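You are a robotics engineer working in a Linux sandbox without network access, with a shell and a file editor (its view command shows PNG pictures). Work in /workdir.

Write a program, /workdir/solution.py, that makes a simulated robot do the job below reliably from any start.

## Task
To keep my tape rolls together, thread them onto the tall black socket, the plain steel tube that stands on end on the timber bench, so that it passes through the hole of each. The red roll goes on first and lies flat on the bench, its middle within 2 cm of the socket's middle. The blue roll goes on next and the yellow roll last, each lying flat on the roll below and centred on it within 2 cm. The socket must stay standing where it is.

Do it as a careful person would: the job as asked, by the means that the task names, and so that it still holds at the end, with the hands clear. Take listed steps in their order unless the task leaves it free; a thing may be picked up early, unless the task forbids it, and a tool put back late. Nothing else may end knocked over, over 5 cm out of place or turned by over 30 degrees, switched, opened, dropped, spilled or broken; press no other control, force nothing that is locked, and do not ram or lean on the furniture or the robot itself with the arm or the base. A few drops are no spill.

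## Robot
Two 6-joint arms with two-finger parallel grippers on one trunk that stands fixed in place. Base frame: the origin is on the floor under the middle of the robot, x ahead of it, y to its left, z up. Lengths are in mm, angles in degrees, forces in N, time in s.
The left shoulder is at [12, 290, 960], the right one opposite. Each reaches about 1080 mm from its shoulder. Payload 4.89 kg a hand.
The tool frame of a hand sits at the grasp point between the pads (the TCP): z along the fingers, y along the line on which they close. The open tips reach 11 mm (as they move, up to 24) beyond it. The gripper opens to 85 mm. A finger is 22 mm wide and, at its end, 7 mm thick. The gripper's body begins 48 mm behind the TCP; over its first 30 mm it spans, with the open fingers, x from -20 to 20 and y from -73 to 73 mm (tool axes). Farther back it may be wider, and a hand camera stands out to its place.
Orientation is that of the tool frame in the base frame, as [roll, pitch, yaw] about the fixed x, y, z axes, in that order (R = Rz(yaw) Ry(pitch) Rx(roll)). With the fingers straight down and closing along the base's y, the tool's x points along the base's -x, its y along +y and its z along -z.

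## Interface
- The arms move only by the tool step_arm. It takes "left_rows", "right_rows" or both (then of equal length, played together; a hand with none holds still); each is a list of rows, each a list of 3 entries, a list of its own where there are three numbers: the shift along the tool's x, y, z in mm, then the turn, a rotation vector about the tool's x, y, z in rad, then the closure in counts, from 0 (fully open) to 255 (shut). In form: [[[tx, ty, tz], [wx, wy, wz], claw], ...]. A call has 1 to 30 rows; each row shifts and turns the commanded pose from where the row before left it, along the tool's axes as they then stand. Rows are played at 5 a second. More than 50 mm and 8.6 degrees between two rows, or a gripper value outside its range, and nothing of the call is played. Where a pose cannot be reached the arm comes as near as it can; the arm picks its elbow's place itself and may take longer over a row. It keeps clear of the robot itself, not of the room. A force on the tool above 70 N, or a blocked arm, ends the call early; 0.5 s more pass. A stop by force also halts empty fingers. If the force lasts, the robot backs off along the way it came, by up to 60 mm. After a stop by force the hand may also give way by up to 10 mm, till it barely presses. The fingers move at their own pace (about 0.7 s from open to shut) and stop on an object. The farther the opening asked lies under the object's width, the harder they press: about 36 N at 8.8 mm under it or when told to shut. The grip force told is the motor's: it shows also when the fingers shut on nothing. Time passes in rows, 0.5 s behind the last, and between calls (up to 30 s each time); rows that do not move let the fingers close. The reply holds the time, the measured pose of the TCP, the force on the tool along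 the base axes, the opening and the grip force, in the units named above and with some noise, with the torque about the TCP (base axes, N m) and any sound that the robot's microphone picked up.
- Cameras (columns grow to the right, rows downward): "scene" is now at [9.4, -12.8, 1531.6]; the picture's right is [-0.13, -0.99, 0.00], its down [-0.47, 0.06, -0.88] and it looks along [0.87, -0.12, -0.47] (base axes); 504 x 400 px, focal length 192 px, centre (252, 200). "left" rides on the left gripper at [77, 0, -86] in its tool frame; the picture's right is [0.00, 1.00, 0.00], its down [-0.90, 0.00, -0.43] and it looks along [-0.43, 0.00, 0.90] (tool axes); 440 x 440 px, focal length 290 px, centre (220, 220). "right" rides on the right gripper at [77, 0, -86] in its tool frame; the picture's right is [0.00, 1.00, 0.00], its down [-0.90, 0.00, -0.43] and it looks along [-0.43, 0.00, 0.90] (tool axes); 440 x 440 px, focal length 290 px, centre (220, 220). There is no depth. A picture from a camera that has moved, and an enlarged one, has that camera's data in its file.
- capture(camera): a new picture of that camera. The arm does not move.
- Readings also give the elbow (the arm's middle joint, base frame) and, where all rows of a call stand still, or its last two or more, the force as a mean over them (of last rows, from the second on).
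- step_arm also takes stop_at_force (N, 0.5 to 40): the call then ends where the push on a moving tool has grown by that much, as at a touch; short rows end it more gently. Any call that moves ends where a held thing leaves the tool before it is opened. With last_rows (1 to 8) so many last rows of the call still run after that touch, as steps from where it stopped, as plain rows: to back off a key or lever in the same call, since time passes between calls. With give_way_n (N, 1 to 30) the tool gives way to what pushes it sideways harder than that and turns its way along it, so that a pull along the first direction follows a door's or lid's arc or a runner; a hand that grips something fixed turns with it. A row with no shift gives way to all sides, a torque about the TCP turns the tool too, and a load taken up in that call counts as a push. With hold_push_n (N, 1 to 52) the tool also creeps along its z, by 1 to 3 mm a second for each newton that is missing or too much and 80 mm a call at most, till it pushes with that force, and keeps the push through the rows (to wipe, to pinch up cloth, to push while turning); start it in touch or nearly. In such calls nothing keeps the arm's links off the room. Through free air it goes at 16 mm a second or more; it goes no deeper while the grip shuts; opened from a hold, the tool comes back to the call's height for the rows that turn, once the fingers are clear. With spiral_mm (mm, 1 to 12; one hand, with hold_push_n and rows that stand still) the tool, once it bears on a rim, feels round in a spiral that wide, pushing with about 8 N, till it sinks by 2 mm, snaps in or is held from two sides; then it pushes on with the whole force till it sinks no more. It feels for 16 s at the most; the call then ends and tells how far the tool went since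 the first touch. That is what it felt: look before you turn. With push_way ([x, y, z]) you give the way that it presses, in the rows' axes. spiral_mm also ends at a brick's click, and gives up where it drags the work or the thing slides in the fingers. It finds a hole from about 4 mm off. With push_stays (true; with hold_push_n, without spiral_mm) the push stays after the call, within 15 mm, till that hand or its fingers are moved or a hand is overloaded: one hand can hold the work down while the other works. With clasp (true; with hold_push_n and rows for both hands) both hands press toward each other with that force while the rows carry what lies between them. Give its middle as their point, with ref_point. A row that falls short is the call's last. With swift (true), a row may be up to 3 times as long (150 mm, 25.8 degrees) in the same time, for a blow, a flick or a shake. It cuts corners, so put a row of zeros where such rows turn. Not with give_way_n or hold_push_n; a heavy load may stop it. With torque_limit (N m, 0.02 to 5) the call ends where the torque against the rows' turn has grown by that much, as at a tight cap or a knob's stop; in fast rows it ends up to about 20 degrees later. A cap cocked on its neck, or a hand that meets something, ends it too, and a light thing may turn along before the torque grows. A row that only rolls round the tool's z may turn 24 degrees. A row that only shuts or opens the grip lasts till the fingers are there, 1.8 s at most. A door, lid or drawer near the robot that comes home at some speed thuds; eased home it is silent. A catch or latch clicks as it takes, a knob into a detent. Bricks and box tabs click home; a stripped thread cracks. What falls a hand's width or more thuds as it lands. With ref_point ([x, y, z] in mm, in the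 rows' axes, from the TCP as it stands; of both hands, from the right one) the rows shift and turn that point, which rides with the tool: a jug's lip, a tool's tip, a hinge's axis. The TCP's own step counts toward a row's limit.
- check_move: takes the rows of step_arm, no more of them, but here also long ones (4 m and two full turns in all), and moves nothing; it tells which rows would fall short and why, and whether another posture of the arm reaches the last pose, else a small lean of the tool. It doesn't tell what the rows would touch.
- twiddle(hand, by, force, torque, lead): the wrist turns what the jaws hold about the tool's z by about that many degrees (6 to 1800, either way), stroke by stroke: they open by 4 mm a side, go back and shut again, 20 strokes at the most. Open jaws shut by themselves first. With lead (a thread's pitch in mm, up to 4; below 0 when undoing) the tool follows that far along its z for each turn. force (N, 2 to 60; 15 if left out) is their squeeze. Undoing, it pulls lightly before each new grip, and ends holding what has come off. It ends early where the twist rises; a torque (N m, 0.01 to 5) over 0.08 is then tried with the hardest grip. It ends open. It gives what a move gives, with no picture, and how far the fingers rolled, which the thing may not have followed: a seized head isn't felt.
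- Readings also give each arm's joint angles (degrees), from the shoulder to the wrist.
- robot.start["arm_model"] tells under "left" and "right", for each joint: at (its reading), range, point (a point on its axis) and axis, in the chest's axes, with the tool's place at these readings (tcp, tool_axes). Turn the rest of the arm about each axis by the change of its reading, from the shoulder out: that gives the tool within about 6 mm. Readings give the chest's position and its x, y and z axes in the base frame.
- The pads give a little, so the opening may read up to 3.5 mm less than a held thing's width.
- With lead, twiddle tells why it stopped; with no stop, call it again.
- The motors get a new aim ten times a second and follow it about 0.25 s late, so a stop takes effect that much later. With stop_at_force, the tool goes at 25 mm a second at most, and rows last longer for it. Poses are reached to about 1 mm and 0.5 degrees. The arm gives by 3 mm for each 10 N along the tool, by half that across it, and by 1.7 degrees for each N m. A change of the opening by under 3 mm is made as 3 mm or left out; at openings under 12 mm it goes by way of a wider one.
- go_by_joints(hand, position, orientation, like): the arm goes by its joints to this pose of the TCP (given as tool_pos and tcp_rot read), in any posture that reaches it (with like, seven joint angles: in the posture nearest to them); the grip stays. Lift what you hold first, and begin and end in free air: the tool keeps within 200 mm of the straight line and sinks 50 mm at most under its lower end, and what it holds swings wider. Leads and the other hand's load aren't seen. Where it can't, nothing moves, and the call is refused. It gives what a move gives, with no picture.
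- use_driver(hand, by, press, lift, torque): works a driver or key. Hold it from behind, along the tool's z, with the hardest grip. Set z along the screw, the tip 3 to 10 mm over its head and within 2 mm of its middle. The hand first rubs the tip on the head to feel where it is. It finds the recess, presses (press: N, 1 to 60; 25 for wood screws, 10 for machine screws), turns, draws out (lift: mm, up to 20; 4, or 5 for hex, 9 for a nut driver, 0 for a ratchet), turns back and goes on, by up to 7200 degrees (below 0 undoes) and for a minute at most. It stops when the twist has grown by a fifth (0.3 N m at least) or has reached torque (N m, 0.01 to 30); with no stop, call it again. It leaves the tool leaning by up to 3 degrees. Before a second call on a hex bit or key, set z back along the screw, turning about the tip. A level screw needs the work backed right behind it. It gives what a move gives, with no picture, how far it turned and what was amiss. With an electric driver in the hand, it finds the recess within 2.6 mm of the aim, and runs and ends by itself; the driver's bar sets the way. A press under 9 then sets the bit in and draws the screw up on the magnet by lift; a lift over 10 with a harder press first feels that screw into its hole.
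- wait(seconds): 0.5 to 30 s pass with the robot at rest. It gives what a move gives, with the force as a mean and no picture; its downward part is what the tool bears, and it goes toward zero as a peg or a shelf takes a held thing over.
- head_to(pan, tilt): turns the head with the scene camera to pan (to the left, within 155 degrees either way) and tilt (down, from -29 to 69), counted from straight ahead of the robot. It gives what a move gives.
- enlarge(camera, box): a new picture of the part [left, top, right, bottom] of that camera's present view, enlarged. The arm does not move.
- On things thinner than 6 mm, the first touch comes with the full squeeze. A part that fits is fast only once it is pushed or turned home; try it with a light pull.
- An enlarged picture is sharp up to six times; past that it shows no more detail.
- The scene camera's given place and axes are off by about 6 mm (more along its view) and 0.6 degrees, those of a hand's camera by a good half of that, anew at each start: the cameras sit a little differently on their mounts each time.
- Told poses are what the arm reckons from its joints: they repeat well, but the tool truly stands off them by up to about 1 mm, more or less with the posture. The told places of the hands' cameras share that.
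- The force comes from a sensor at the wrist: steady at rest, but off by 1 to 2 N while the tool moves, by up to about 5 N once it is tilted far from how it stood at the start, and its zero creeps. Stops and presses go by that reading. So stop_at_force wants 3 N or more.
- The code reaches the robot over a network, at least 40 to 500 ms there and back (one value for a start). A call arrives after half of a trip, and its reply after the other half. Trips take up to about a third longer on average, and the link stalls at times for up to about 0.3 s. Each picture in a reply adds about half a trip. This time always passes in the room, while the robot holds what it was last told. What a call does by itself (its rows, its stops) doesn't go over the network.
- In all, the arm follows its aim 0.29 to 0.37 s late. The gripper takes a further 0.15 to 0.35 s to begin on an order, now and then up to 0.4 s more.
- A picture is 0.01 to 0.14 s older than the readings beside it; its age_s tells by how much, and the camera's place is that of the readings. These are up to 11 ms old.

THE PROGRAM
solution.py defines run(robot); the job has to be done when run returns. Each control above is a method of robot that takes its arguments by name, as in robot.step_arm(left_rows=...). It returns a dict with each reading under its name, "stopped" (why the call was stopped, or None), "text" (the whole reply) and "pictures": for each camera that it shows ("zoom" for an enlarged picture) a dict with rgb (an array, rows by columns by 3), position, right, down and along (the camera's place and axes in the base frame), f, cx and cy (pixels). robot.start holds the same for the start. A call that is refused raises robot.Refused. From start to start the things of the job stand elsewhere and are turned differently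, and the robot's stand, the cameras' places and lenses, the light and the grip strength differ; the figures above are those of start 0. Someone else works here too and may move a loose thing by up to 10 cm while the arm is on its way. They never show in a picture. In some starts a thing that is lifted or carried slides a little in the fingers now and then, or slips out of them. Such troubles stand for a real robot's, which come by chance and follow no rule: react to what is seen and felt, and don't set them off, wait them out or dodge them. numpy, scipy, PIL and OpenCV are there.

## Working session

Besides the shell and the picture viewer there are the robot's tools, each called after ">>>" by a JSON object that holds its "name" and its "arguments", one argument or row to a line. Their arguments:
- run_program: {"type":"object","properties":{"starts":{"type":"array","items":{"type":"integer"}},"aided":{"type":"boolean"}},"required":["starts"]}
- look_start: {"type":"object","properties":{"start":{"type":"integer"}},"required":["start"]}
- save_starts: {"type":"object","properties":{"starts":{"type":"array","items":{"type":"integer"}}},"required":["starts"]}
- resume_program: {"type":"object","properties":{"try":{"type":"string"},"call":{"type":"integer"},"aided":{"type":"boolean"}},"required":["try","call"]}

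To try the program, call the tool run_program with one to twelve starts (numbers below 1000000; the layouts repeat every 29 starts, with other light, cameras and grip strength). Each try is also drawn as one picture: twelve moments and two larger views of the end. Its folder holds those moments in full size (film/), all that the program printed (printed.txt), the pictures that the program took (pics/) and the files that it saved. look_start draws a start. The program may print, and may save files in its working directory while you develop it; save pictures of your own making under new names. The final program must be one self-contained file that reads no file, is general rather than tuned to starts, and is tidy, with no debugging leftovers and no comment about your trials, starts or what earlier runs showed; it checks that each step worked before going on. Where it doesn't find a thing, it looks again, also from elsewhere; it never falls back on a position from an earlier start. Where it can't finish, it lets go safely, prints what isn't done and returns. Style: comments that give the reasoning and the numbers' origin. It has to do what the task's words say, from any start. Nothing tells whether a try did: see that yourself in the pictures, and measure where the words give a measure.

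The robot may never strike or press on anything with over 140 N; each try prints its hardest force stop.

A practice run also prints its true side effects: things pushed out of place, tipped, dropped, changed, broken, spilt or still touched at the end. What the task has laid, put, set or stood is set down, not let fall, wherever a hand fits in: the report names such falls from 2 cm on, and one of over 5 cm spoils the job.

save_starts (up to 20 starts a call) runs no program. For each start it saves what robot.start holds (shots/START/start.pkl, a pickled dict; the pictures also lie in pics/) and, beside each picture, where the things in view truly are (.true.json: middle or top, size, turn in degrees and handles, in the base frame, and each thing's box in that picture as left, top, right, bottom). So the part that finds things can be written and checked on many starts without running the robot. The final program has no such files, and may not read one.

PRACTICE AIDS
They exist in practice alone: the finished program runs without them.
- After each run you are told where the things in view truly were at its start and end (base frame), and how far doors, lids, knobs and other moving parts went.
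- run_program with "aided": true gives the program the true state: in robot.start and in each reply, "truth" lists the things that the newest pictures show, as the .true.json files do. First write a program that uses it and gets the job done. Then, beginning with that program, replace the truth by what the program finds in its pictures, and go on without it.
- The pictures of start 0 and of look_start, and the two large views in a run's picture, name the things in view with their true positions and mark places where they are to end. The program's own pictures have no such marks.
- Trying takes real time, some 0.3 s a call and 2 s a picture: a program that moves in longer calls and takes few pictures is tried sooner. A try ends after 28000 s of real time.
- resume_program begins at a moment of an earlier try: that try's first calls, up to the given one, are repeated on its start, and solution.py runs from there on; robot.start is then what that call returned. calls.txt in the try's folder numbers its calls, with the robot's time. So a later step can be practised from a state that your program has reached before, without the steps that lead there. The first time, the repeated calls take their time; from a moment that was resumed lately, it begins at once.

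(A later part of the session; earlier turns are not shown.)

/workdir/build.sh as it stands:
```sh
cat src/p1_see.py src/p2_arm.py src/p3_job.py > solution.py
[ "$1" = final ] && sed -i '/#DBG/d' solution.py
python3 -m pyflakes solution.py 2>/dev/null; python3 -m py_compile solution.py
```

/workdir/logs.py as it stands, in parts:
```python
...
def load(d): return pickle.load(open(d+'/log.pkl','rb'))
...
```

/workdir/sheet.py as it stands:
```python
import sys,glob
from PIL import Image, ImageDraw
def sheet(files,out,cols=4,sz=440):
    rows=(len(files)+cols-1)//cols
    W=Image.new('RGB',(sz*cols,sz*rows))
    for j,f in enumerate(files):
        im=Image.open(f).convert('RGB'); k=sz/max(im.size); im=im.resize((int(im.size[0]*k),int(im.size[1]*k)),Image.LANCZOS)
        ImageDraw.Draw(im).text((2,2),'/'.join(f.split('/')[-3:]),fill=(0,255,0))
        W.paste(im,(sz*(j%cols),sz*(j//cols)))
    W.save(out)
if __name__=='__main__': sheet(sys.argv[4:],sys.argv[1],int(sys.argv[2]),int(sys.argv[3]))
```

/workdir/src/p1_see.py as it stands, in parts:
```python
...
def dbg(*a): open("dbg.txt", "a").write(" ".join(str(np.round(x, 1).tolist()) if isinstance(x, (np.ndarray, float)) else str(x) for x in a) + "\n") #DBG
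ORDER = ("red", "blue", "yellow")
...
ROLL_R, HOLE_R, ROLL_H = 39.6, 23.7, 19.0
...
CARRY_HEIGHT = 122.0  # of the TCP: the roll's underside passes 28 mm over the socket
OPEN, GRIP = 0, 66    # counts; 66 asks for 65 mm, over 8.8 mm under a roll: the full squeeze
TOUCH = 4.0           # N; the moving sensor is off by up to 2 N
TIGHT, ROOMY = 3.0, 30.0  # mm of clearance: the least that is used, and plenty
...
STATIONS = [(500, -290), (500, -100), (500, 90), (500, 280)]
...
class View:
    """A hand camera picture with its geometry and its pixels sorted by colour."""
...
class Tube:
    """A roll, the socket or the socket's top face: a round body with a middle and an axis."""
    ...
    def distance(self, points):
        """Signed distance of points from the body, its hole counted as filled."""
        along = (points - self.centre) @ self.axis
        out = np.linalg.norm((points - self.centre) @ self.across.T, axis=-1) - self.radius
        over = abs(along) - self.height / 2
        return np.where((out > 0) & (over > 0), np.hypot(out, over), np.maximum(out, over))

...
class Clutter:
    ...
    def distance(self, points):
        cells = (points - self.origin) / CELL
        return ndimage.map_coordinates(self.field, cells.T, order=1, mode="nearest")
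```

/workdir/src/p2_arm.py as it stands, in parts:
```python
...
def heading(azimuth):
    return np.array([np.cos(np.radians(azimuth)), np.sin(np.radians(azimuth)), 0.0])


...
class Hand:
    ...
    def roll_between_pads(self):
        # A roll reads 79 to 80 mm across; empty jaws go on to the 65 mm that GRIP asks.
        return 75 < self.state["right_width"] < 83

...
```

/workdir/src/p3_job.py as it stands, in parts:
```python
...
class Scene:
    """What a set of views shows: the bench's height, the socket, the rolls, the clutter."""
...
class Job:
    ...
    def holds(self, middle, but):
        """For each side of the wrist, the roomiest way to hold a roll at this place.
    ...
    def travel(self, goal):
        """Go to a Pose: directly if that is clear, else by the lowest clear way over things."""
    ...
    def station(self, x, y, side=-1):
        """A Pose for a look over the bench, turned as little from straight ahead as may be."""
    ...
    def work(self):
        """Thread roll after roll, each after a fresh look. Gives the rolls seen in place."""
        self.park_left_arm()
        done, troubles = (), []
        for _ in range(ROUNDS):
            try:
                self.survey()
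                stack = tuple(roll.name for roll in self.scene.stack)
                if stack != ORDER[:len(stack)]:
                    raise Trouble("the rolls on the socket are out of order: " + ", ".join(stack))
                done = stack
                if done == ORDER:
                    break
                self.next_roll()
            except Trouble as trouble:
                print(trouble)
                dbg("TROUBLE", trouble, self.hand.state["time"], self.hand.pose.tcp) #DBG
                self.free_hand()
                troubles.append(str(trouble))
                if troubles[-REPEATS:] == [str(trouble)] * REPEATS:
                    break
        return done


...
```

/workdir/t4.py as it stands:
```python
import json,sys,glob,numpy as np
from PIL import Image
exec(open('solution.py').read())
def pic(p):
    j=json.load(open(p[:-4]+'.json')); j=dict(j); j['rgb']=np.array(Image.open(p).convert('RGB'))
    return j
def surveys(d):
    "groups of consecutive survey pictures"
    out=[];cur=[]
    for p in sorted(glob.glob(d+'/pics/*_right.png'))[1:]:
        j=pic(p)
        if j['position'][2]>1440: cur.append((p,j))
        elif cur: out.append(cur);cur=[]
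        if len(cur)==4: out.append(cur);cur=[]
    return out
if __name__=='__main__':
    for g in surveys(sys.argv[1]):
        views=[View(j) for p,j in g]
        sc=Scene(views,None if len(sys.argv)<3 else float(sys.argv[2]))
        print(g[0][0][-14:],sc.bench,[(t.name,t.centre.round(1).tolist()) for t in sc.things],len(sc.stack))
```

View /workdir/runs/008_start28/film.png

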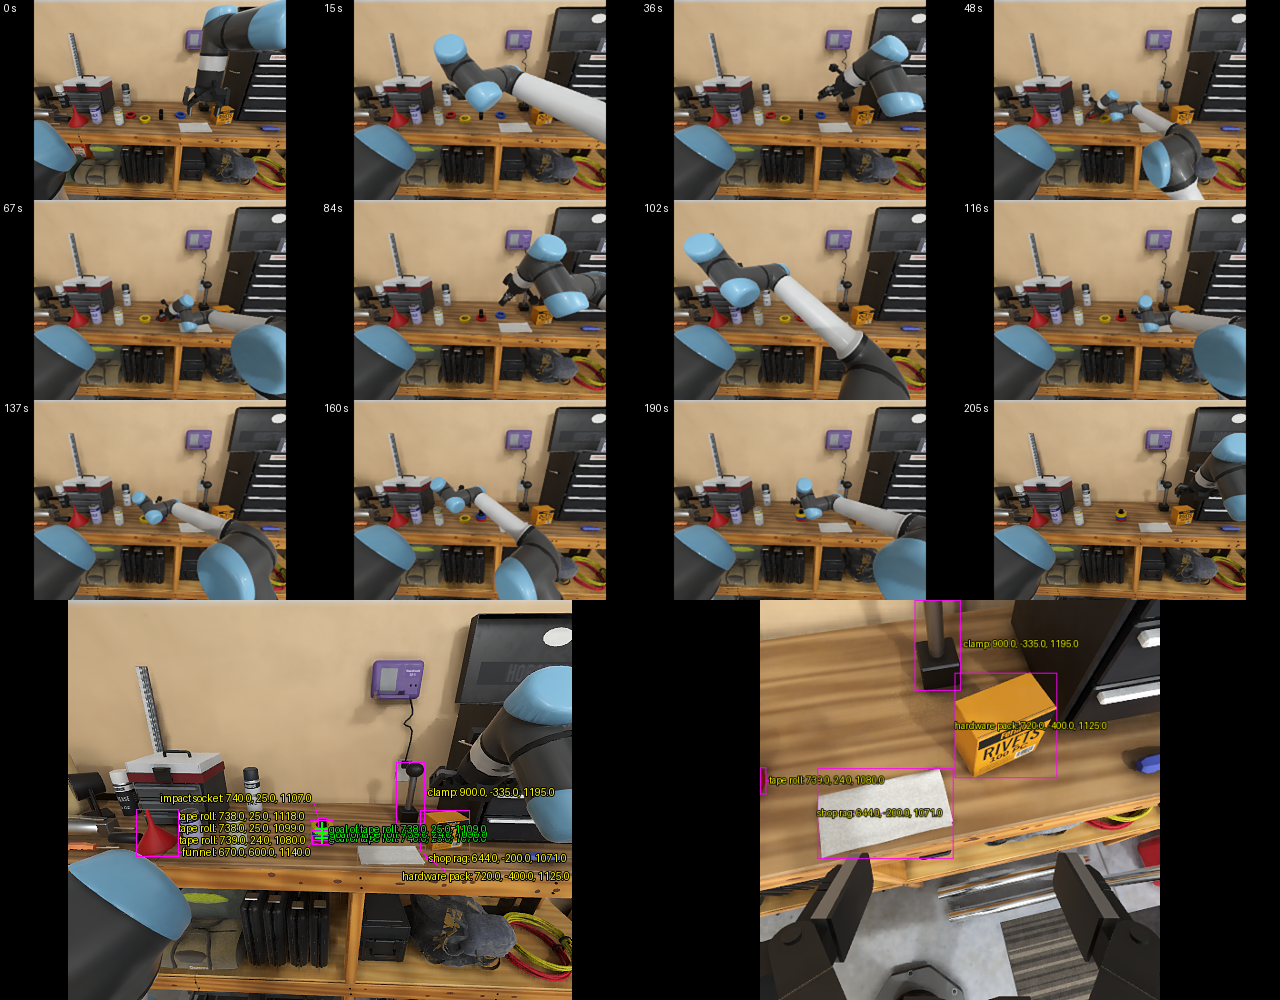

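>>> {"name": "run_program", "arguments": {
  "starts": [2,4,10,12,13,14,17,29,30,32,34,36]
}}

```text
start 2: the program ran to its end; ended at 170 s after 88 calls; force stops 0; side effects: none; picture: runs/009_start2/film.png
truly, at the start (base frame, mm): tape roll middle [716.0, 151.0, 1080.0], turned -140.0 degrees; timber bench middle part top [810.0, 490.0, 1070.0], turned -90.0 degrees; tape roll middle [763.0, -186.0, 1079.0], turned 156.0 degrees; tape roll middle [644.0, -63.0, 1080.0], turned 97.0 degrees; impact socket middle [799.0, -58.0, 1107.0], turned -90.0 degrees; funnel middle [670.0, 550.0, 1140.0], turned -90.0 degrees; screwdriver middle [630.0, 740.0, 1084.0], turned -90.0 degrees; flashlight middle [682.0, 670.0, 1088.0], turned -90.0 degrees; wax tin middle [680.0, 420.0, 1135.0], turned -90.0 degrees; shop rag middle [644.0, -250.0, 1071.0], its own corners [[591.0, -151.0, 1071.0], [599.0, -350.0, 1071.0], [604.0, -352.0, 1073.0], [592.0, -154.0, 1074.0]], 52% lying open; tackle box lid latch middle [783.0, 550.0, 1295.0], turned to 0.0 degrees (shut 0.0, open 70.0)
truly, at the end (base frame, mm): tape roll middle [797.0, -59.0, 1080.0], turned -150.0 degrees; timber bench middle part top [810.0, 490.0, 1070.0], turned -90.0 degrees; polish tin middle [670.0, 260.0, 1130.0], turned -90.0 degrees; wax tin middle [680.0, 420.0, 1135.0], turned -90.0 degrees; funnel middle [670.0, 550.0, 1140.0], turned -90.0 degrees; screwdriver middle [630.0, 740.0, 1084.0], turned -90.0 degrees
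truly, parts that move: tackle box lid latch turns from 0 (shut) to 70 (open) degrees: 0 at the start, 0 to 0 on the way, 0 at the end; tackle box second drawer slides from 0 (shut) to 134 (open) mm: 0 at the start, 0 to 0 on the way, 0 at the end; tackle box top drawer slides from 0 (shut) to 134 (open) mm: 0 at the start, 0 to 0 on the way, 0 at the end; tackle box bottom drawer slides from 0 (shut) to 134 (open) mm: 0 at the start, 0 to 0 on the way, 0 at the end; black tool case lid turns from 0 (shut) to 105 (open) degrees: -0 at the start, -0 to -0 on the way, -0 at the end
Done: the red, blue and yellow rolls lie on the socket in that order.

start 4: the program ran to its end; ended at 202 s after 114 calls; force stops 0; side effects: none; picture: runs/009_start4/film.png
truly, at the start (base frame, mm): tape roll middle [799.0, 199.0, 1080.0], turned 75.0 degrees; tape roll middle [853.0, -115.0, 1080.0], turned 17.0 degrees; tape roll middle [708.0, -30.0, 1080.0], turned 143.0 degrees; impact socket middle [874.0, 10.0, 1107.0], turned -90.0 degrees; shop rag middle [694.0, -200.0, 1071.0], its own corners [[641.0, -101.0, 1071.0], [649.0, -300.0, 1071.0], [654.0, -302.0, 1073.0], [642.0, -104.0, 1074.0]], 52% lying open; polish tin middle [720.0, 310.0, 1130.0], turned -90.0 degrees
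truly, at the end (base frame, mm): tape roll middle [873.0, 12.0, 1080.0], turned 45.0 degrees; tape roll middle [871.0, 10.0, 1099.0], turned 23.0 degrees; tape roll middle [873.0, 11.0, 1118.0], turned 143.0 degrees; impact socket middle [874.0, 10.0, 1107.0], turned -90.0 degrees; shop rag middle [694.0, -200.0, 1071.0], its own corners [[641.0, -101.0, 1071.0], [649.0, -300.0, 1071.0], [654.0, -302.0, 1073.0], [642.0, -104.0, 1074.0]], 52% lying open; hardware pack middle [770.0, -400.0, 1125.0], turned -76.0 degrees
truly, parts that move: tackle box top drawer slides from 0 (shut) to 134 (open) mm: 0 at the start, 0 to 0 on the way, 0 at the end; tackle box second drawer slides from 0 (shut) to 134 (open) mm: 0 at the start, 0 to 0 on the way, 0 at the end; tackle box lid latch turns from 0 (shut) to 70 (open) degrees: 0 at the start, 0 to 0 on the way, 0 at the end; tackle box bottom drawer slides from 0 (shut) to 134 (open) mm: 0 at the start, 0 to 0 on the way, 0 at the end; tackle box lid turns from 0 (shut) to 95 (open) degrees: -0 at the start, -0 to -0 on the way, -0 at the end; black tool case lid turns from 0 (shut) to 105 (open) degrees: -0 at the start, -0 to -0 on the way, -0 at the end
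the roll slipped out of the fingers
the roll slipped out of the fingers
Done: the red, blue and yellow rolls lie on the socket in that order.

start 10: the program ran to its end; ended at 173 s after 102 calls; force stops 0; side effects: none; picture: runs/009_start10/film.png
truly, at the start (base frame, mm): tape roll middle [708.0, 199.0, 1080.0], turned -121.0 degrees; timber bench middle part top [810.0, 540.0, 1070.0], turned -90.0 degrees; tape roll middle [807.0, -148.0, 1080.0], turned 165.0 degrees; tape roll middle [658.0, 44.0, 1080.0], turned 83.0 degrees; impact socket middle [807.0, -34.0, 1107.0], turned -90.0 degrees; shop rag middle [644.0, -200.0, 1071.0], its own corners [[591.0, -101.0, 1071.0], [599.0, -300.0, 1071.0], [604.0, -302.0, 1073.0], [592.0, -104.0, 1074.0]], 52% lying open; funnel middle [670.0, 600.0, 1140.0], turned -90.0 degrees; wax tin middle [680.0, 470.0, 1135.0], turned -90.0 degrees; flashlight middle [683.0, 720.0, 1088.0], turned -90.0 degrees; screwdriver middle [630.0, 790.0, 1084.0], turned -90.0 degrees; tackle box lid latch middle [783.0, 600.0, 1295.0], turned to 0.0 degrees (shut 0.0, open 70.0)
truly, at the end (base frame, mm): tape roll middle [805.0, -32.0, 1080.0], turned -174.0 degrees; timber bench middle part top [810.0, 540.0, 1070.0], turned -90.0 degrees; tape roll middle [805.0, -34.0, 1099.0], turned 169.0 degrees; tape roll middle [805.0, -34.0, 1118.0], turned 73.0 degrees; polish tin middle [670.0, 310.0, 1130.0], turned -90.0 degrees; wax tin middle [680.0, 470.0, 1135.0], turned -90.0 degrees; funnel middle [670.0, 600.0, 1140.0], turned -90.0 degrees
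truly, parts that move: tackle box lid latch turns from 0 (shut) to 70 (open) degrees: 0 at the start, 0 to 0 on the way, 0 at the end; tackle box top drawer slides from 0 (shut) to 134 (open) mm: 0 at the start, 0 to 0 on the way, 0 at the end; tackle box second drawer slides from 0 (shut) to 134 (open) mm: 0 at the start, 0 to 0 on the way, 0 at the end; tackle box bottom drawer slides from 0 (shut) to 134 (open) mm: 0 at the start, 0 to 0 on the way, 0 at the end; black tool case lid turns from 0 (shut) to 105 (open) degrees: -0 at the start, -0 to -0 on the way, -0 at the end
the roll slipped out of the fingers
Done: the red, blue and yellow rolls lie on the socket in that order.

start 12: the program ran to its end; ended at 178 s after 90 calls; force stops 0; side effects: none; picture: runs/009_start12/film.png
truly, at the start (base frame, mm): tape roll middle [746.0, 160.0, 1080.0], turned 10.0 degrees; tape roll middle [770.0, -170.0, 1080.0], turned -90.0 degrees; tape roll middle [663.0, -75.0, 1080.0], turned -111.0 degrees; impact socket middle [865.0, -52.0, 1107.0], turned -90.0 degrees; shop rag middle [644.0, -250.0, 1071.0], its own corners [[591.0, -151.0, 1071.0], [599.0, -350.0, 1071.0], [604.0, -352.0, 1073.0], [592.0, -154.0, 1074.0]], 52% lying open; polish tin middle [670.0, 260.0, 1130.0], turned -90.0 degrees
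truly, at the end (base frame, mm): tape roll middle [862.0, -54.0, 1080.0], turned -10.0 degrees; tape roll middle [862.0, -52.0, 1099.0], turned -85.0 degrees; tape roll middle [863.0, -52.0, 1118.0], turned -116.0 degrees; impact socket middle [865.0, -52.0, 1107.0], turned -90.0 degrees; polish tin middle [670.0, 260.0, 1130.0], turned -90.0 degrees; wax tin middle [680.0, 420.0, 1135.0], turned -90.0 degrees; funnel middle [670.0, 550.0, 1140.0], turned -90.0 degrees
truly, parts that move: tackle box lid latch turns from 0 (shut) to 70 (open) degrees: 0 at the start, 0 to 0 on the way, 0 at the end; tackle box top drawer slides from 0 (shut) to 134 (open) mm: 0 at the start, 0 to 0 on the way, 0 at the end; tackle box second drawer slides from 0 (shut) to 134 (open) mm: 0 at the start, 0 to 0 on the way, 0 at the end; tackle box bottom drawer slides from 0 (shut) to 134 (open) mm: 0 at the start, 0 to 0 on the way, 0 at the end; tackle box lid turns from 0 (shut) to 95 (open) degrees: -0 at the start, -0 to -0 on the way, -0 at the end; black tool case lid turns from 0 (shut) to 105 (open) degrees: -0 at the start, -0 to -0 on the way, -0 at the end
Done: the red, blue and yellow rolls lie on the socket in that order.

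start 13: the program ran to its end; ended at 169 s after 101 calls; force stops 0; side effects: none; picture: runs/009_start13/film.png
truly, at the start (base frame, mm): tape roll middle [711.0, 188.0, 1080.0], turned -84.0 degrees; tape roll middle [764.0, -207.0, 1080.0], turned -49.0 degrees; tape roll middle [680.0, -47.0, 1080.0], turned -85.0 degrees; impact socket middle [856.0, -17.0, 1107.0], turned -90.0 degrees; shop rag middle [644.0, -200.0, 1071.0], its own corners [[591.0, -101.0, 1071.0], [599.0, -300.0, 1071.0], [604.0, -302.0, 1073.0], [592.0, -104.0, 1074.0]], 52% lying open; polish tin middle [670.0, 310.0, 1130.0], turned -90.0 degrees
truly, at the end (base frame, mm): tape roll middle [856.0, -17.0, 1080.0], turned -104.0 degrees; timber bench middle part top [810.0, 540.0, 1070.0], turned -90.0 degrees; tape roll middle [856.0, -17.0, 1099.0], turned -27.0 degrees; tape roll middle [854.0, -17.0, 1118.0], turned -82.0 degrees; impact socket middle [856.0, -17.0, 1107.0], turned -90.0 degrees; polish tin middle [670.0, 310.0, 1130.0], turned -90.0 degrees; wax tin middle [680.0, 470.0, 1135.0], turned -90.0 degrees; funnel middle [670.0, 600.0, 1140.0], turned -90.0 degrees
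truly, parts that move: tackle box lid latch turns from 0 (shut) to 70 (open) degrees: 0 at the start, 0 to 0 on the way, 0 at the end; tackle box top drawer slides from 0 (shut) to 134 (open) mm: 0 at the start, 0 to 0 on the way, 0 at the end; tackle box second drawer slides from 0 (shut) to 134 (open) mm: 0 at the start, 0 to 0 on the way, 0 at the end; tackle box bottom drawer slides from 0 (shut) to 134 (open) mm: 0 at the start, 0 to 0 on the way, 0 at the end; black tool case lid turns from 0 (shut) to 105 (open) degrees: -0 at the start, -0 to -0 on the way, -0 at the end
the roll slipped out of the fingers
Done: the red, blue and yellow rolls lie on the socket in that order.

start 14: the program ran to its end; ended at 192 s after 106 calls; force stops 0; side effects: none; picture: runs/009_start14/film.png
truly, at the start (base frame, mm): tape roll middle [758.0, 156.0, 1080.0], turned 92.0 degrees; tape roll middle [820.0, -70.0, 1080.0], turned -90.0 degrees; tape roll middle [700.0, 50.0, 1080.0], turned -90.0 degrees; impact socket middle [808.0, 25.0, 1107.0], turned -90.0 degrees; shop rag middle [694.0, -150.0, 1071.0], its own corners [[641.0, -51.0, 1071.0], [649.0, -250.0, 1071.0], [654.0, -252.0, 1073.0], [642.0, -54.0, 1074.0]], 52% lying open
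truly, at the end (base frame, mm): tape roll middle [806.0, 25.0, 1080.0], turned 49.0 degrees; tape roll middle [806.0, 24.0, 1099.0], turned -95.0 degrees; tape roll middle [806.0, 25.0, 1118.0], turned -98.0 degrees; impact socket middle [808.0, 25.0, 1107.0], turned -90.0 degrees; hardware pack middle [770.0, -350.0, 1125.0], turned -76.0 degrees; shop rag middle [694.0, -150.0, 1071.0], its own corners [[641.0, -51.0, 1071.0], [649.0, -250.0, 1071.0], [654.0, -252.0, 1073.0], [642.0, -54.0, 1074.0]], 52% lying open
truly, parts that move: black tool case lid turns from 0 (shut) to 105 (open) degrees: -0 at the start, -0 to -0 on the way, -0 at the end
the roll slipped out of the fingers
Done: the red, blue and yellow rolls lie on the socket in that order.

start 17: the program ran to its end; ended at 164 s after 84 calls; force stops 0; side effects: none; picture: runs/009_start17/film.png
truly, at the start (base frame, mm): tape roll middle [681.0, 121.0, 1080.0], turned 15.0 degrees; tape roll middle [804.0, -167.0, 1080.0], turned 62.0 degrees; tape roll middle [650.0, -25.0, 1080.0], turned -170.0 degrees; impact socket middle [834.0, -9.0, 1107.0], turned -90.0 degrees; shop rag middle [644.0, -200.0, 1071.0], its own corners [[591.0, -101.0, 1071.0], [599.0, -300.0, 1071.0], [604.0, -302.0, 1073.0], [592.0, -104.0, 1074.0]], 52% lying open; polish tin middle [670.0, 310.0, 1130.0], turned -90.0 degrees
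truly, at the end (base frame, mm): tape roll middle [831.0, -10.0, 1080.0], turned 11.0 degrees; tape roll middle [832.0, -9.0, 1099.0], turned 72.0 degrees; tape roll middle [832.0, -9.0, 1118.0], turned -175.0 degrees; impact socket middle [834.0, -9.0, 1107.0], turned -90.0 degrees; polish tin middle [670.0, 310.0, 1130.0], turned -90.0 degrees; wax tin middle [680.0, 470.0, 1135.0], turned -90.0 degrees; funnel middle [670.0, 600.0, 1140.0], turned -90.0 degrees
truly, parts that move: tackle box lid latch turns from 0 (shut) to 70 (open) degrees: 0 at the start, 0 to 0 on the way, 0 at the end; black tool case lid turns from 0 (shut) to 105 (open) degrees: -0 at the start, -0 to -0 on the way, -0 at the end
Done: the red, blue and yellow rolls lie on the socket in that order.

start 29: the program ran to its end; ended at 173 s after 82 calls; force stops 0; side effects: none; picture: runs/009_start29/film.png
truly, at the start (base frame, mm): tape roll middle [772.0, 176.0, 1080.0], turned 97.0 degrees; tape roll middle [792.0, -167.0, 1080.0], turned 116.0 degrees; tape roll middle [650.0, 0.0, 1080.0], turned -90.0 degrees; impact socket middle [749.0, -19.0, 1107.0], turned -90.0 degrees; shop rag middle [644.0, -200.0, 1071.0], its own corners [[591.0, -101.0, 1071.0], [599.0, -300.0, 1071.0], [604.0, -302.0, 1073.0], [592.0, -104.0, 1074.0]], 52% lying open; polish tin middle [670.0, 310.0, 1130.0], turned -90.0 degrees
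truly, at the end (base frame, mm): tape roll middle [748.0, -19.0, 1080.0], turned 82.0 degrees; timber bench middle part top [810.0, 540.0, 1070.0], turned -90.0 degrees; tape roll middle [747.0, -19.0, 1099.0], turned 129.0 degrees; tape roll middle [747.0, -19.0, 1118.0], turned -96.0 degrees; impact socket middle [749.0, -19.0, 1107.0], turned -90.0 degrees; polish tin middle [670.0, 310.0, 1130.0], turned -90.0 degrees; wax tin middle [680.0, 470.0, 1135.0], turned -90.0 degrees; funnel middle [670.0, 600.0, 1140.0], turned -90.0 degrees
truly, parts that move: tackle box lid latch turns from 0 (shut) to 70 (open) degrees: 0 at the start, 0 to 0 on the way, 0 at the end; tackle box top drawer slides from 0 (shut) to 134 (open) mm: 0 at the start, 0 to 0 on the way, 0 at the end; tackle box second drawer slides from 0 (shut) to 134 (open) mm: 0 at the start, 0 to 0 on the way, 0 at the end; tackle box bottom drawer slides from 0 (shut) to 134 (open) mm: 0 at the start, 0 to 0 on the way, 0 at the end; black tool case lid turns from 0 (shut) to 105 (open) degrees: -0 at the start, -0 to -0 on the way, -0 at the end
Done: the red, blue and yellow rolls lie on the socket in that order.

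start 30: the program ran to its end; ended at 146 s after 84 calls; force stops 0; side effects: none; picture: runs/009_start30/film.png
truly, at the start (base frame, mm): tape roll middle [718.0, 197.0, 1080.0], turned -107.0 degrees; tape roll middle [848.0, -126.0, 1080.0], turned -100.0 degrees; tape roll middle [687.0, 74.0, 1080.0], turned 40.0 degrees; impact socket middle [856.0, -1.0, 1107.0], turned -90.0 degrees; shop rag middle [694.0, -200.0, 1071.0], its own corners [[641.0, -101.0, 1071.0], [649.0, -300.0, 1071.0], [654.0, -302.0, 1073.0], [642.0, -104.0, 1074.0]], 52% lying open
truly, at the end (base frame, mm): tape roll middle [853.0, 0.0, 1080.0], turned -147.0 degrees; tape roll middle [854.0, 0.0, 1099.0], turned -100.0 degrees; tape roll middle [854.0, -1.0, 1118.0], turned 31.0 degrees; impact socket middle [856.0, -1.0, 1107.0], turned -90.0 degrees; polish tin middle [720.0, 310.0, 1130.0], turned -90.0 degrees; wax tin middle [730.0, 470.0, 1135.0], turned -90.0 degrees
truly, parts that move: tackle box lid latch turns from 0 (shut) to 70 (open) degrees: 0 at the start, 0 to 0 on the way, 0 at the end; tackle box top drawer slides from 0 (shut) to 134 (open) mm: 0 at the start, 0 to 0 on the way, 0 at the end; tackle box second drawer slides from 0 (shut) to 134 (open) mm: 0 at the start, 0 to 0 on the way, 0 at the end; tackle box bottom drawer slides from 0 (shut) to 134 (open) mm: 0 at the start, 0 to 0 on the way, 0 at the end; black tool case lid turns from 0 (shut) to 105 (open) degrees: -0 at the start, -0 to -0 on the way, -0 at the end
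Done: the red, blue and yellow rolls lie on the socket in that order.

start 32: the program ran to its end; ended at 161 s after 82 calls; force stops 0; side effects: none; picture: runs/009_start32/film.png
truly, at the start (base frame, mm): tape roll middle [684.0, 117.0, 1079.0], turned 44.0 degrees; tape roll middle [808.0, -279.0, 1080.0], turned -95.0 degrees; tape roll middle [651.0, -75.0, 1080.0], turned 180.0 degrees; impact socket middle [908.0, -98.0, 1107.0], turned -90.0 degrees; polish tin middle [670.0, 260.0, 1130.0], turned -90.0 degrees; shop rag middle [644.0, -250.0, 1071.0], its own corners [[591.0, -151.0, 1071.0], [599.0, -350.0, 1071.0], [604.0, -352.0, 1073.0], [592.0, -154.0, 1074.0]], 52% lying open
truly, at the end (base frame, mm): tape roll middle [906.0, -98.0, 1080.0], turned 25.0 degrees; tape roll middle [907.0, -98.0, 1118.0], turned 170.0 degrees; impact socket middle [908.0, -98.0, 1107.0], turned -90.0 degrees; polish tin middle [670.0, 260.0, 1130.0], turned -90.0 degrees; wax tin middle [680.0, 420.0, 1135.0], turned -90.0 degrees; funnel middle [670.0, 550.0, 1140.0], turned -90.0 degrees
truly, parts that move: black tool case lid turns from 0 (shut) to 105 (open) degrees: -0 at the start, -0 to -0 on the way, -0 at the end
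Done: the red, blue and yellow rolls lie on the socket in that order.

start 34: the program ran to its end; ended at 181 s after 108 calls; force stops 0; side effects: none; picture: runs/009_start34/film.png
truly, at the start (base frame, mm): tape roll middle [721.0, 149.0, 1079.0], turned 105.0 degrees; tape roll middle [770.0, -192.0, 1080.0], turned 75.0 degrees; tape roll middle [649.0, -79.0, 1080.0], turned 150.0 degrees; impact socket middle [860.0, -43.0, 1107.0], turned -90.0 degrees; shop rag middle [644.0, -250.0, 1071.0], its own corners [[591.0, -151.0, 1071.0], [599.0, -350.0, 1071.0], [604.0, -352.0, 1073.0], [592.0, -154.0, 1074.0]], 52% lying open; polish tin middle [670.0, 260.0, 1130.0], turned -90.0 degrees
truly, at the end (base frame, mm): tape roll middle [858.0, -42.0, 1080.0], turned 80.0 degrees; tape roll middle [857.0, -43.0, 1099.0], turned 77.0 degrees; tape roll middle [858.0, -43.0, 1118.0], turned -173.0 degrees; impact socket middle [860.0, -43.0, 1107.0], turned -90.0 degrees; polish tin middle [670.0, 260.0, 1130.0], turned -90.0 degrees; wax tin middle [680.0, 420.0, 1135.0], turned -90.0 degrees; funnel middle [670.0, 550.0, 1140.0], turned -90.0 degrees; screwdriver middle [630.0, 740.0, 1084.0], turned -90.0 degrees
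truly, parts that move: tackle box lid latch turns from 0 (shut) to 70 (open) degrees: 0 at the start, 0 to 0 on the way, 0 at the end; tackle box top drawer slides from 0 (shut) to 134 (open) mm: 0 at the start, 0 to 0 on the way, 0 at the end; tackle box second drawer slides from 0 (shut) to 134 (open) mm: 0 at the start, 0 to 0 on the way, 0 at the end; tackle box bottom drawer slides from 0 (shut) to 134 (open) mm: 0 at the start, 0 to 0 on the way, 0 at the end; black tool case lid turns from 0 (shut) to 105 (open) degrees: -0 at the start, -0 to -0 on the way, -0 at the end
the roll slipped out of the fingers
Done: the red, blue and yellow rolls lie on the socket in that order.

start 36: the program ran to its end; ended at 162 s after 100 calls; force stops 0; side effects: none; picture: runs/009_start36/film.png
truly, at the start (base frame, mm): tape roll middle [680.0, 150.0, 1080.0], turned -90.0 degrees; timber bench middle part top [810.0, 540.0, 1070.0], turned -90.0 degrees; tape roll middle [751.0, -214.0, 1080.0], turned 169.0 degrees; tape roll middle [626.0, -41.0, 1080.0], turned 157.0 degrees; impact socket middle [831.0, -30.0, 1107.0], turned -90.0 degrees; funnel middle [670.0, 600.0, 1140.0], turned -90.0 degrees; shop rag middle [644.0, -200.0, 1071.0], its own corners [[591.0, -101.0, 1071.0], [599.0, -300.0, 1071.0], [604.0, -302.0, 1073.0], [592.0, -104.0, 1074.0]], 52% lying open; wax tin middle [680.0, 470.0, 1135.0], turned -90.0 degrees; flashlight middle [683.0, 720.0, 1088.0], turned -90.0 degrees; screwdriver middle [630.0, 790.0, 1084.0], turned -90.0 degrees; tackle box lid latch middle [783.0, 600.0, 1295.0], turned to 0.0 degrees (shut 0.0, open 70.0)
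truly, at the end (base frame, mm): tape roll middle [829.0, -31.0, 1080.0], turned -100.0 degrees; timber bench middle part top [810.0, 540.0, 1070.0], turned -90.0 degrees; tape roll middle [829.0, -30.0, 1099.0], turned -172.0 degrees; tape roll middle [828.0, -30.0, 1118.0], turned 152.0 degrees; polish tin middle [670.0, 310.0, 1130.0], turned -90.0 degrees; wax tin middle [680.0, 470.0, 1135.0], turned -90.0 degrees; tackle box lid latch middle [783.0, 600.0, 1295.0], turned to 0.0 degrees (shut 0.0, open 70.0); funnel middle [670.0, 600.0, 1140.0], turned -90.0 degrees
truly, parts that move: tackle box lid latch turns from 0 (shut) to 70 (open) degrees: 0 at the start, 0 to 0 on the way, 0 at the end; black tool case lid turns from 0 (shut) to 105 (open) degrees: -0 at the start, -0 to -0 on the way, -0 at the end
the roll slipped out of the fingers
Done: the red, blue and yellow rolls lie on the socket in that order.
```

```bash
cd /workdir && for d in runs/009_*; do echo == $d; grep -E "plan|TROUBLE|slip " $d/dbg.txt | cut -c1-200; done; python3 sheet.py v/s.png 4 330 $(ls runs/009_start2/pics/*_right.png | tail -4) $(ls runs/009_start32/pics/*_right.png | tail -4)
```

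```text
== runs/009_start10
   plan red [{-1: (22, -167), 1: (40, 162)}, {-1: (32, -118), 1: (8, 165)}]
slip stopped in row 8 (right hand): the held thing left the tool; the commanded pose is now the measured one 63.4 [704.9, 198.3, 1191.0]
TROUBLE the roll slipped out of the fingers 31.1 [704.9, 198.3, 1191.0]
   plan red [{-1: (24, -167), 1: (40, 162)}, {-1: (32, -118), 1: (8, 165)}]
   plan blue [{-1: (15, -166), 1: (5, 162)}, {-1: (62, -164), 1: (28, 170)}]
   plan yellow [{-1: (78, -164), 1: (59, 164)}, {-1: (38, -164), 1: (25, 170)}]
== runs/009_start12
   plan red [{-1: (14, -170), 1: (34, 164)}, {-1: (30, -156), 1: (37, 168)}]
   plan blue [{-1: (35, -162), 1: (30, 155)}, {-1: (57, -161), 1: (36, 168)}]
   plan yellow [{-1: (132, -162), 1: (113, 164)}, {-1: (40, -161), 1: (36, 168)}]
== runs/009_start13
   plan red [{-1: (30, -167), 1: (51, 162)}, {-1: (49, -164), 1: (21, 170)}]
   plan blue [{-1: (54, -160), 1: (32, 167)}, {-1: (65, -164), 1: (20, 170)}]
   plan yellow [{-1: (107, -161), 1: (91, 161)}, {-1: (35, -164), 1: (24, 170)}]
slip stopped in row 5 (right hand): the held thing left the tool; the commanded pose is now the measured one 63.2 [677.4, -47.2, 1158.8]
TROUBLE the roll slipped out of the fingers 114.0 [677.4, -47.2, 1158.8]
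   plan yellow [{-1: (120, -160), 1: (100, 162)}, {-1: (35, -164), 1: (21, 170)}]
== runs/009_start14
   plan red [{-1: (17, -166), 1: (30, 168)}, {-1: (16, -120), 1: (6, 154)}]
slip stopped in row 8 (right hand): the held thing left the tool; the commanded pose is now the measured one 63.1 [754.0, 155.8, 1191.2]
TROUBLE the roll slipped out of the fingers 32.2 [754.0, 155.8, 1191.2]
   plan red [{-1: (17, -166), 1: (29, 168)}, {-1: (16, -120), 1: (6, 154)}]
   plan blue [{-1: (-1, -146), 1: (10, 158)}, {-1: (41, -160), 1: (27, 169)}]
   plan yellow [{-1: (40, -160), 1: (14, 168)}, {-1: (48, -160), 1: (32, 169)}]
== runs/009_start17
   plan red [{-1: (31, -150), 1: (33, 163)}, {-1: (38, -163), 1: (20, 166)}]
   plan blue [{-1: (36, -163), 1: (15, 161)}, {-1: (66, -163), 1: (21, 166)}]
   plan yellow [{-1: (119, -163), 1: (91, 164)}, {-1: (40, -163), 1: (21, 166)}]
== runs/009_start2
   plan red [{-1: (14, -169), 1: (35, 164)}, {-1: (34, -150), 1: (26, 159)}]
   plan blue [{-1: (33, -163), 1: (48, 164)}, {-1: (54, -160), 1: (46, 163)}]
   plan yellow [{-1: (96, -161), 1: (65, 161)}, {-1: (47, -160), 1: (36, 163)}]
== runs/009_start29
   plan red [{-1: (47, -161), 1: (40, 164)}, {-1: (20, -156), 1: (7, 167)}]
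   plan blue [{-1: (34, -162), 1: (28, 161)}, {-1: (37, -161), 1: (18, 167)}]
   plan yellow [{-1: (36, -161), 1: (10, 166)}, {-1: (41, -161), 1: (25, 167)}]
== runs/009_start30
   plan red [{-1: (17, -167), 1: (33, 162)}, {-1: (30, -143), 1: (18, 162)}]
   plan blue [{-1: (28, -170), 1: (7, 168)}, {-1: (74, -163), 1: (37, 166)}]
   plan yellow [{-1: (94, -163), 1: (71, 160)}, {-1: (34, -163), 1: (30, 166)}]
== runs/009_start32
   plan red [{-1: (46, -161), 1: (64, 163)}, {-1: (37, -160), 1: (1, 169)}]
   plan blue [{-1: (32, -156), 1: (18, 166)}, {-1: (55, -160), 1: (0, 169)}]
   plan yellow [{-1: (149, -162), 1: (146, 164)}, {-1: (99, -160), 1: (0, 169)}]
== runs/009_start34
   plan red [{-1: (17, -169), 1: (38, 164)}, {-1: (38, -161), 1: (31, 164)}]
   plan blue [{-1: (49, -164), 1: (46, 164)}, {-1: (57, -161), 1: (32, 164)}]
slip stopped in row 9 (right hand): the held thing left the tool; the commanded pose is now the measured one 63.1 [766.3, -191.4, 1191.7]
TROUBLE the roll slipped out of the fingers 72.5 [766.3, -191.4, 1191.7]
   plan blue [{-1: (48, -163), 1: (43, 164)}, {-1: (56, -161), 1: (31, 164)}]
   plan yellow [{-1: (30, -106), 1: (24, 123)}, {-1: (81, -161), 1: (37, 164)}]
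== runs/009_start36
   plan red [{-1: (55, -163), 1: (64, 160)}, {-1: (41, -164), 1: (17, 169)}]
slip stopped in row 9 (right hand): the held thing left the tool; the commanded pose is now the measured one 63.2 [676.3, 148.6, 1191.4]
TROUBLE the roll slipped out of the fingers 29.8 [676.3, 148.6, 1191.4]
   plan red [{-1: (56, -164), 1: (67, 160)}, {-1: (43, -164), 1: (17, 169)}]
   plan blue [{-1: (52, -160), 1: (26, 167)}, {-1: (62, -164), 1: (20, 169)}]
   plan yellow [{-1: (137, -163), 1: (110, 163)}, {-1: (41, -164), 1: (17, 169)}]
== runs/009_start4
   plan red [{-1: (26, -170), 1: (46, 160)}, {-1: (30, -143), 1: (19, 162)}]
slip stopped in row 9 (right hand): the held thing left the tool; the commanded pose is now the measured one 63.2 [796.1, 198.0, 1192.0]
TROUBLE the roll slipped out of the fingers 34.0 [796.1, 198.0, 1192.0]
   plan red [{-1: (29, -170), 1: (44, 164)}, {-1: (30, -143), 1: (19, 162)}]
slip stopped in row 7 (right hand): the held thing left the tool; the commanded pose is now the measured one 63.2 [799.9, 195.7, 1189.9]
TROUBLE the roll slipped out of the fingers 65.1 [799.9, 195.7, 1189.9]
   plan red [{-1: (28, -170), 1: (44, 164)}, {-1: (30, -143), 1: (20, 162)}]
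   plan blue [{-1: (31, -165), 1: (7, 168)}, {-1: (57, -163), 1: (38, 166)}]
   plan yellow [{-1: (103, -160), 1: (97, 162)}, {-1: (43, -163), 1: (26, 166)}]
```

View /workdir/v/s.png

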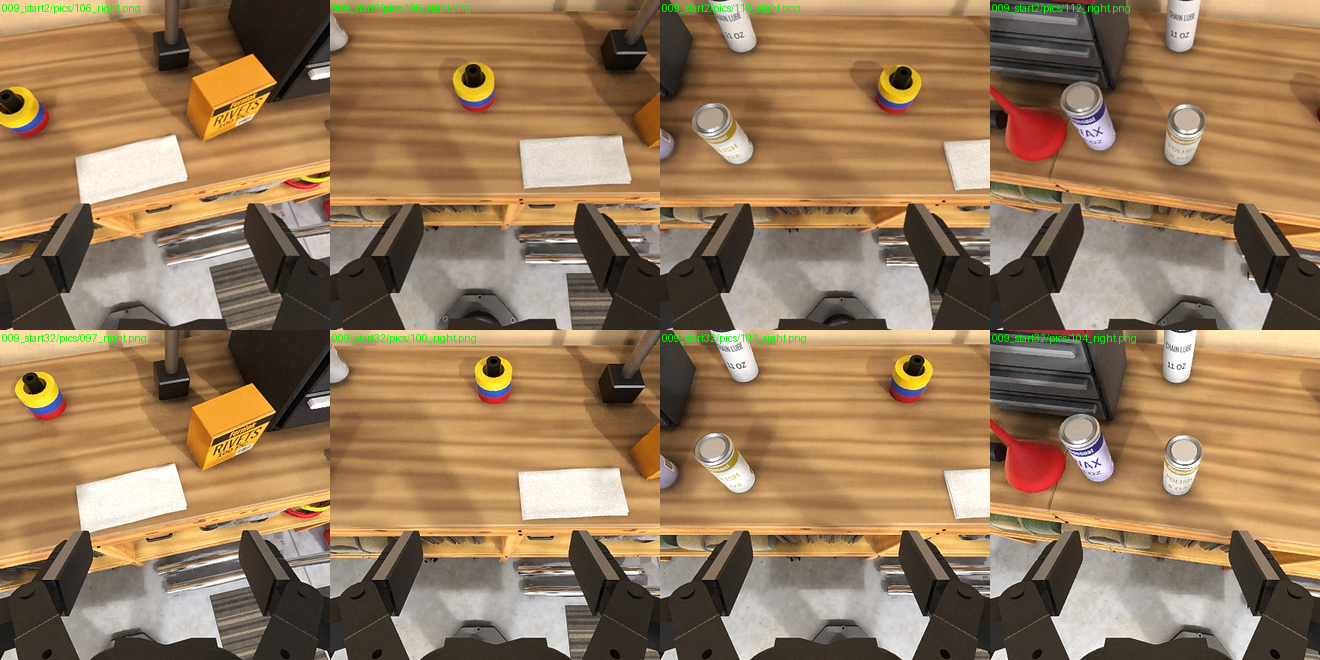

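```bash
cd /workdir && ls runs/009_start2 shots/2 shots/2/pics; cat > moved.py <<'EOF'
import sys,glob,json,re,ast,numpy as np
for d in sys.argv[1:]:
    st=int(d.split('start')[1]); 
    T=[]
    for f in glob.glob(f'shots/{st%29}/pics/*.true.json'):
        j=json.load(open(f)); j=j if isinstance(j,list) else j.get('things',j)
        T+=[t for t in j if t['name'] in('tape roll','impact socket')]
    P=np.array([t['middle'] for t in T])
    out=[]
    for l in open(d+'/dbg.txt'):
        if l.strip().startswith('scene'):
            L=ast.literal_eval(l[l.index('['):l.rindex(']')+1]); n=int(l.split()[-1])
            loose=L[:len(L)-n-1]+L[-1:]
            out.append([(a[0],int(np.linalg.norm(P[:,:2]-p[:2],axis=1).min())) for a,p in loose if np.linalg.norm(P[:,:2]-p[:2],axis=1).min()>6])
    print(d,open(d+'/dbg.txt').read().split('scene')[1].split()[0],out)
EOF
python3 moved.py runs/008_* runs/009_*
```

```text
runs/009_start2:
calls.txt
dbg.txt
film
film.png
pics
printed.txt
solution.py

shots/2:
pics
start.pkl

shots/2/pics:
000_left.json
000_left.png
000_left.true.json
000_right.json
000_right.png
000_right.true.json
000_scene.json
000_scene.png
000_scene.true.jsonTraceback (most recent call last):
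  File "/workdir/moved.py", line 8, in <module>
    P=np.array([t['middle'] for t in T])
                ~^^^^^^^^^^
KeyError: 'middle'
```

```bash
cd /workdir && head -c 500 shots/2/pics/000_scene.true.json
```

```text
{"time_s": 0.0, "things": [{"name": "tape roll", "centre": [716.0, 151.0, 1080.0], "size": [80.0, 80.0, 19.0], "yaw": -140.0, "tilt": 0, "foot_top_z": [1070.0, 1089.0], "box": [176, 183, 201, 200]}, {"name": "timber bench middle part", "top": [810.0, 490.0, 1070.0], "size": [1200.0, 420.0], "yaw": -90.0}, {"name": "tape roll", "centre": [763.0, -186.0, 1079.0], "size": [80.0, 80.0, 19.0], "yaw": 156.0, "tilt": 0, "foot_top_z": [1070.0, 1089.0], "box": [273, 172, 296, 188]}, {"name": "tape roll",
```

```bash
cd /workdir && sed -i "s/t\['middle'\]/t['centre']/" moved.py && python3 moved.py runs/008_* runs/009_*
```

```text
runs/008_start22 1070.7 [[], [], [], [('s', 6)]]
runs/008_start27 1070.8 [[], [], [], []]
runs/008_start28 1072.8 [[], [], [], []]
runs/009_start10 1069.8 [[], [], [('s', 7)], [('s', 7)], []]
runs/009_start12 1069.3 [[], [], [], []]
runs/009_start13 1070.1 [[], [], [('s', 6)], [('y', 11), ('s', 6)], []]
runs/009_start14 1069.4 [[], [], [], [], []]
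runs/009_start17 1071.0 [[], [('s', 8)], [('s', 7)], []]
runs/009_start2 1070.1 [[], [], [('s', 6)], [('s', 8)]]
runs/009_start29 1070.4 [[], [('s', 6)], [('s', 6)], [('s', 8)]]
runs/009_start30 1071.2 [[], [('s', 6)], [], []]
runs/009_start32 1070.1 [[], [], [], []]
runs/009_start34 1069.8 [[], [], [], [('b', 19)], [], [('s', 7)]]
runs/009_start36 1070.1 [[], [], [], [], []]
runs/009_start4 1071.0 [[], [], [('r', 6)], [], [], []]
```

```bash
cd /workdir && cat > stats.py <<'EOF'
import sys,re,ast,numpy as np
for d in sys.argv[1:]:
    L=open(d+'/dbg.txt').read().splitlines(); out=[]
    for i,l in enumerate(L):
        w=l.split()
        if w[0]=='travel': z=ast.literal_eval(l[l.index('['):l.index(']')+1])[2]
        if w[0]=='top' and L[i-2].split()[0]=='travel':
            s=L[i-1]; c=ast.literal_eval(s[s.index('['):s.index(']')+1]); t,m=s.split()[-2:]
            out.append(f"{s.split()[1][0]} dz{c[2]-z:.0f} t{float(t):.0f} m{m}/{w[-1]}")
        if w[0]=='down': out.append(f"[{w[1][0]} {w[-1]}]")
    print(d[5:],' '.join(out))
EOF
python3 stats.py runs/008_* runs/009_*
```

```text
008_start22 r dz-11 t1 m1.0/0.8 [T -1.6] b dz-10 t1 m1.0/0.8 [T -2.0] y dz-11 t1 m1.0/0.9 [T -1.3]
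008_start27 r dz-10 t0 m1.0/0.8 [T -1.0] b dz-10 t1 m1.0/0.9 [T -1.4] y dz-10 t1 m1.0/0.9 [T -0.8]
008_start28 r dz-10 t1 m1.0/0.8 [T -1.8] b dz-16 t1 m1.0/0.9 [T -2.0] y dz-10 t1 m1.0/1.0 [T -2.0]
009_start10 r dz-10 t1 m1.0/0.8 [T -0.1] b dz-10 t0 m1.0/0.8 [T -0.8] y dz-10 t0 m1.0/0.9 [T -0.4]
009_start12 r dz-10 t0 m1.0/0.9 [T -0.2] b dz-10 t2 m1.0/0.9 [T -0.4] y dz-10 t1 m1.0/0.9 [T 0.2]
009_start13 r dz-10 t1 m1.0/0.8 [T -1.2] b dz-10 t1 m1.0/0.9 [T -1.4] y dz-10 t1 m1.0/0.9 [T -1.0]
009_start14 r dz-10 t0 m1.0/0.8 [T 1.3] b dz-9 t0 m1.0/0.9 [T 0.2] y dz-12 t1 m1.0/1.0 [T 1.1]
009_start17 r dz-10 t1 m1.0/0.8 [T -1.0] b dz-10 t0 m1.0/0.8 [T -1.4] y dz-10 t1 m1.0/0.9 [T -1.2]
009_start2 r dz-8 t1 m1.0/0.8 [T -0.4] b dz-11 t0 m1.0/0.9 [T -0.5] y dz-9 t2 m1.0/0.9 [T -0.2]
009_start29 r dz-10 t0 m1.0/0.8 [T -0.2] b dz-10 t1 m1.0/0.9 [T -0.0] y dz-10 t0 m1.0/0.9 [T -0.6]
009_start30 r dz-10 t1 m1.0/0.9 [T -1.1] b dz-10 t0 m1.0/0.9 [T -1.6] y dz-10 t1 m1.0/0.9 [T -0.7]
009_start32 r dz-10 t1 m1.0/0.8 [T 0.2] b dz-9 t1 m1.0/0.9 [T -0.6] y dz-9 t1 m1.0/0.9 [T 0.0]
009_start34 r dz-10 t0 m1.0/0.8 [T -0.4] b dz-10 t1 m1.0/0.9 [T -1.0] y dz-12 t1 m1.0/0.9 [T -0.6]
009_start36 r dz-10 t1 m1.0/0.8 [T -0.5] b dz-9 t2 m1.0/0.9 [T -0.8] y dz-10 t2 m1.0/0.9 [T -0.2]
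009_start4 r dz-10 t1 m1.0/0.8 [T -1.5] b dz-10 t1 m1.0/0.8 [T -2.0] y dz-10 t2 m1.0/0.9 [T -1.1]
```

```bash
cd /workdir && nproc && cat > t5.py <<'EOF'
import sys,glob,pickle,numpy as np,copy,collections
sys.argv=['x']+sys.argv[1:]
import t4
from t4 import *
from multiprocessing import Pool
class R: pass
def load(d):
    st=int(d.split('start')[1])
    r=R(); r.start=pickle.load(open(f'shots/{st%29}/start.pkl','rb'))
    job=Job(r)
    g=surveys(d)[0]; views=[View(j) for p,j in g]
    v=views[-1]
    # the tool's pose from the camera's
    cam=np.array([[0,1,0],[-0.90,0,-0.43],[-0.43,0,0.90]]); cam/=np.linalg.norm(cam,axis=1,keepdims=True)
    job.scene=Scene(views,None); job.bench=job.scene.bench
    return job
def trial(d):
    job=load(d); base=job.scene; rng=np.random.default_rng(1); res=[]
    edge=base.clutter.spots[:,0].min()-18
    for it in range(24):
        sc=copy.copy(base); sc.loose=dict(base.loose); stage=it%3
        sc.stack=[Tube(n,np.append(base.socket.centre[:2],job.bench+(k+.5)*ROLL_H)) for k,n in enumerate(ORDER[:stage])]
        for n in ORDER[:stage]: del sc.loose[n]
        name=ORDER[stage]; old=sc.loose[name]
        for _ in range(100):
            p=old.centre+heading(rng.uniform(0,360))*rng.uniform(40,100)
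            if p[0]>edge+45 and sc.distance(p[None],[old])[0]>ROLL_R+8: break
        roll=sc.loose[name]=Tube(name,p); job.scene=sc
        goal=np.append(sc.socket.centre[:2],job.bench+(stage+.5)*ROLL_H)
        picks=job.holds(p,[roll]); places=job.holds(goal,[roll,sc.socket,*sc.stack])
        direct=max([min(picks[s][0],places[s][0]) for s in picks if s in places],default=-99)
        bp=max([v[0] for v in picks.values()],default=-99)
        if direct>=TIGHT: k='direct'
        elif bp>=TIGHT: k='twostage'
        else:
            b2=max([v[0] for v in job.holds(p,list(sc.loose.values())).values()],default=-99)
            b3=max([v[0] for v in job.holds(p,sc.things).values()],default=-99)
            k='other roll' if b2>=TIGHT else 'socket' if b3>=TIGHT else 'clutter'
        res.append((d,name,k,p.round().tolist(),round(bp)))
    return res
if __name__=='__main__':
    with Pool() as P: out=sum(P.map(trial,sorted(glob.glob('runs/00[89]_*'))),[])
    print(collections.Counter((r[1],r[2]) for r in out))
    for r in out:
        if r[2] in('socket','clutter'): print(r)
EOF
time OMP_NUM_THREADS=1 python3 t5.py
```

```text
2
Counter({('yellow', 'direct'): 120, ('blue', 'direct'): 115, ('red', 'direct'): 105, ('red', 'clutter'): 11, ('blue', 'socket'): 5, ('red', 'twostage'): 4})
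('runs/008_start22', 'red', 'clutter', [775.0, 293.0, 1078.0], -99)
('runs/008_start22', 'red', 'clutter', [768.0, 289.0, 1078.0], -99)
('runs/008_start27', 'blue', 'socket', [826.0, -5.0, 1082.0], -9)
('runs/008_start27', 'red', 'clutter', [756.0, 321.0, 1083.0], -99)
('runs/008_start27', 'blue', 'socket', [820.0, -9.0, 1082.0], -10)
('runs/008_start27', 'red', 'clutter', [756.0, 310.0, 1083.0], -99)
('runs/008_start27', 'blue', 'socket', [807.0, -25.0, 1082.0], -10)
('runs/008_start28', 'red', 'clutter', [826.0, 334.0, 1080.0], -99)
('runs/008_start28', 'red', 'clutter', [809.0, 306.0, 1080.0], -99)
('runs/008_start28', 'red', 'clutter', [818.0, 341.0, 1080.0], -99)
('runs/008_start28', 'red', 'clutter', [836.0, 276.0, 1080.0], -99)
('runs/008_start28', 'red', 'clutter', [798.0, 340.0, 1080.0], -99)
('runs/008_start28', 'blue', 'socket', [798.0, -49.0, 1080.0], -2)
('runs/009_start10', 'red', 'clutter', [770.0, 270.0, 1078.0], -2)
('runs/009_start29', 'blue', 'socket', [823.0, -85.0, 1074.0], -1)
('runs/009_start4', 'red', 'clutter', [818.0, 240.0, 1081.0], -99)
real	0m40.138s
user	1m16.359s
sys	0m1.096s
```

```bash
cd /workdir && python3 - <<'EOF'
p='src/p3_job.py'; s=open(p).read()
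s=s.replace('''                if done == ORDER:
                    break
''','''                if done == ORDER:
                    self.travel(self.station(*STATIONS[0]))
                    break
''')
open(p,'w').write(s)
p='src/p2_arm.py'; s=open(p).read()
s=s.replace('''        # A roll reads 79 to 80 mm across; empty jaws go on to the 65 mm that GRIP asks.
        return 75 < self.state["right_width"] < 83''','''        # A roll reads 79 to 80 mm across; empty jaws go on to the 63 mm that GRIP asks.
        return 71 < self.state["right_width"] < 83''')
open(p,'w').write(s)
p='src/p1_see.py'; s=open(p).read()
s=s.replace('66 asks for 65 mm','66 asks for 63 mm')
open(p,'w').write(s)
EOF
sh build.sh
```

```text
(no output)
```

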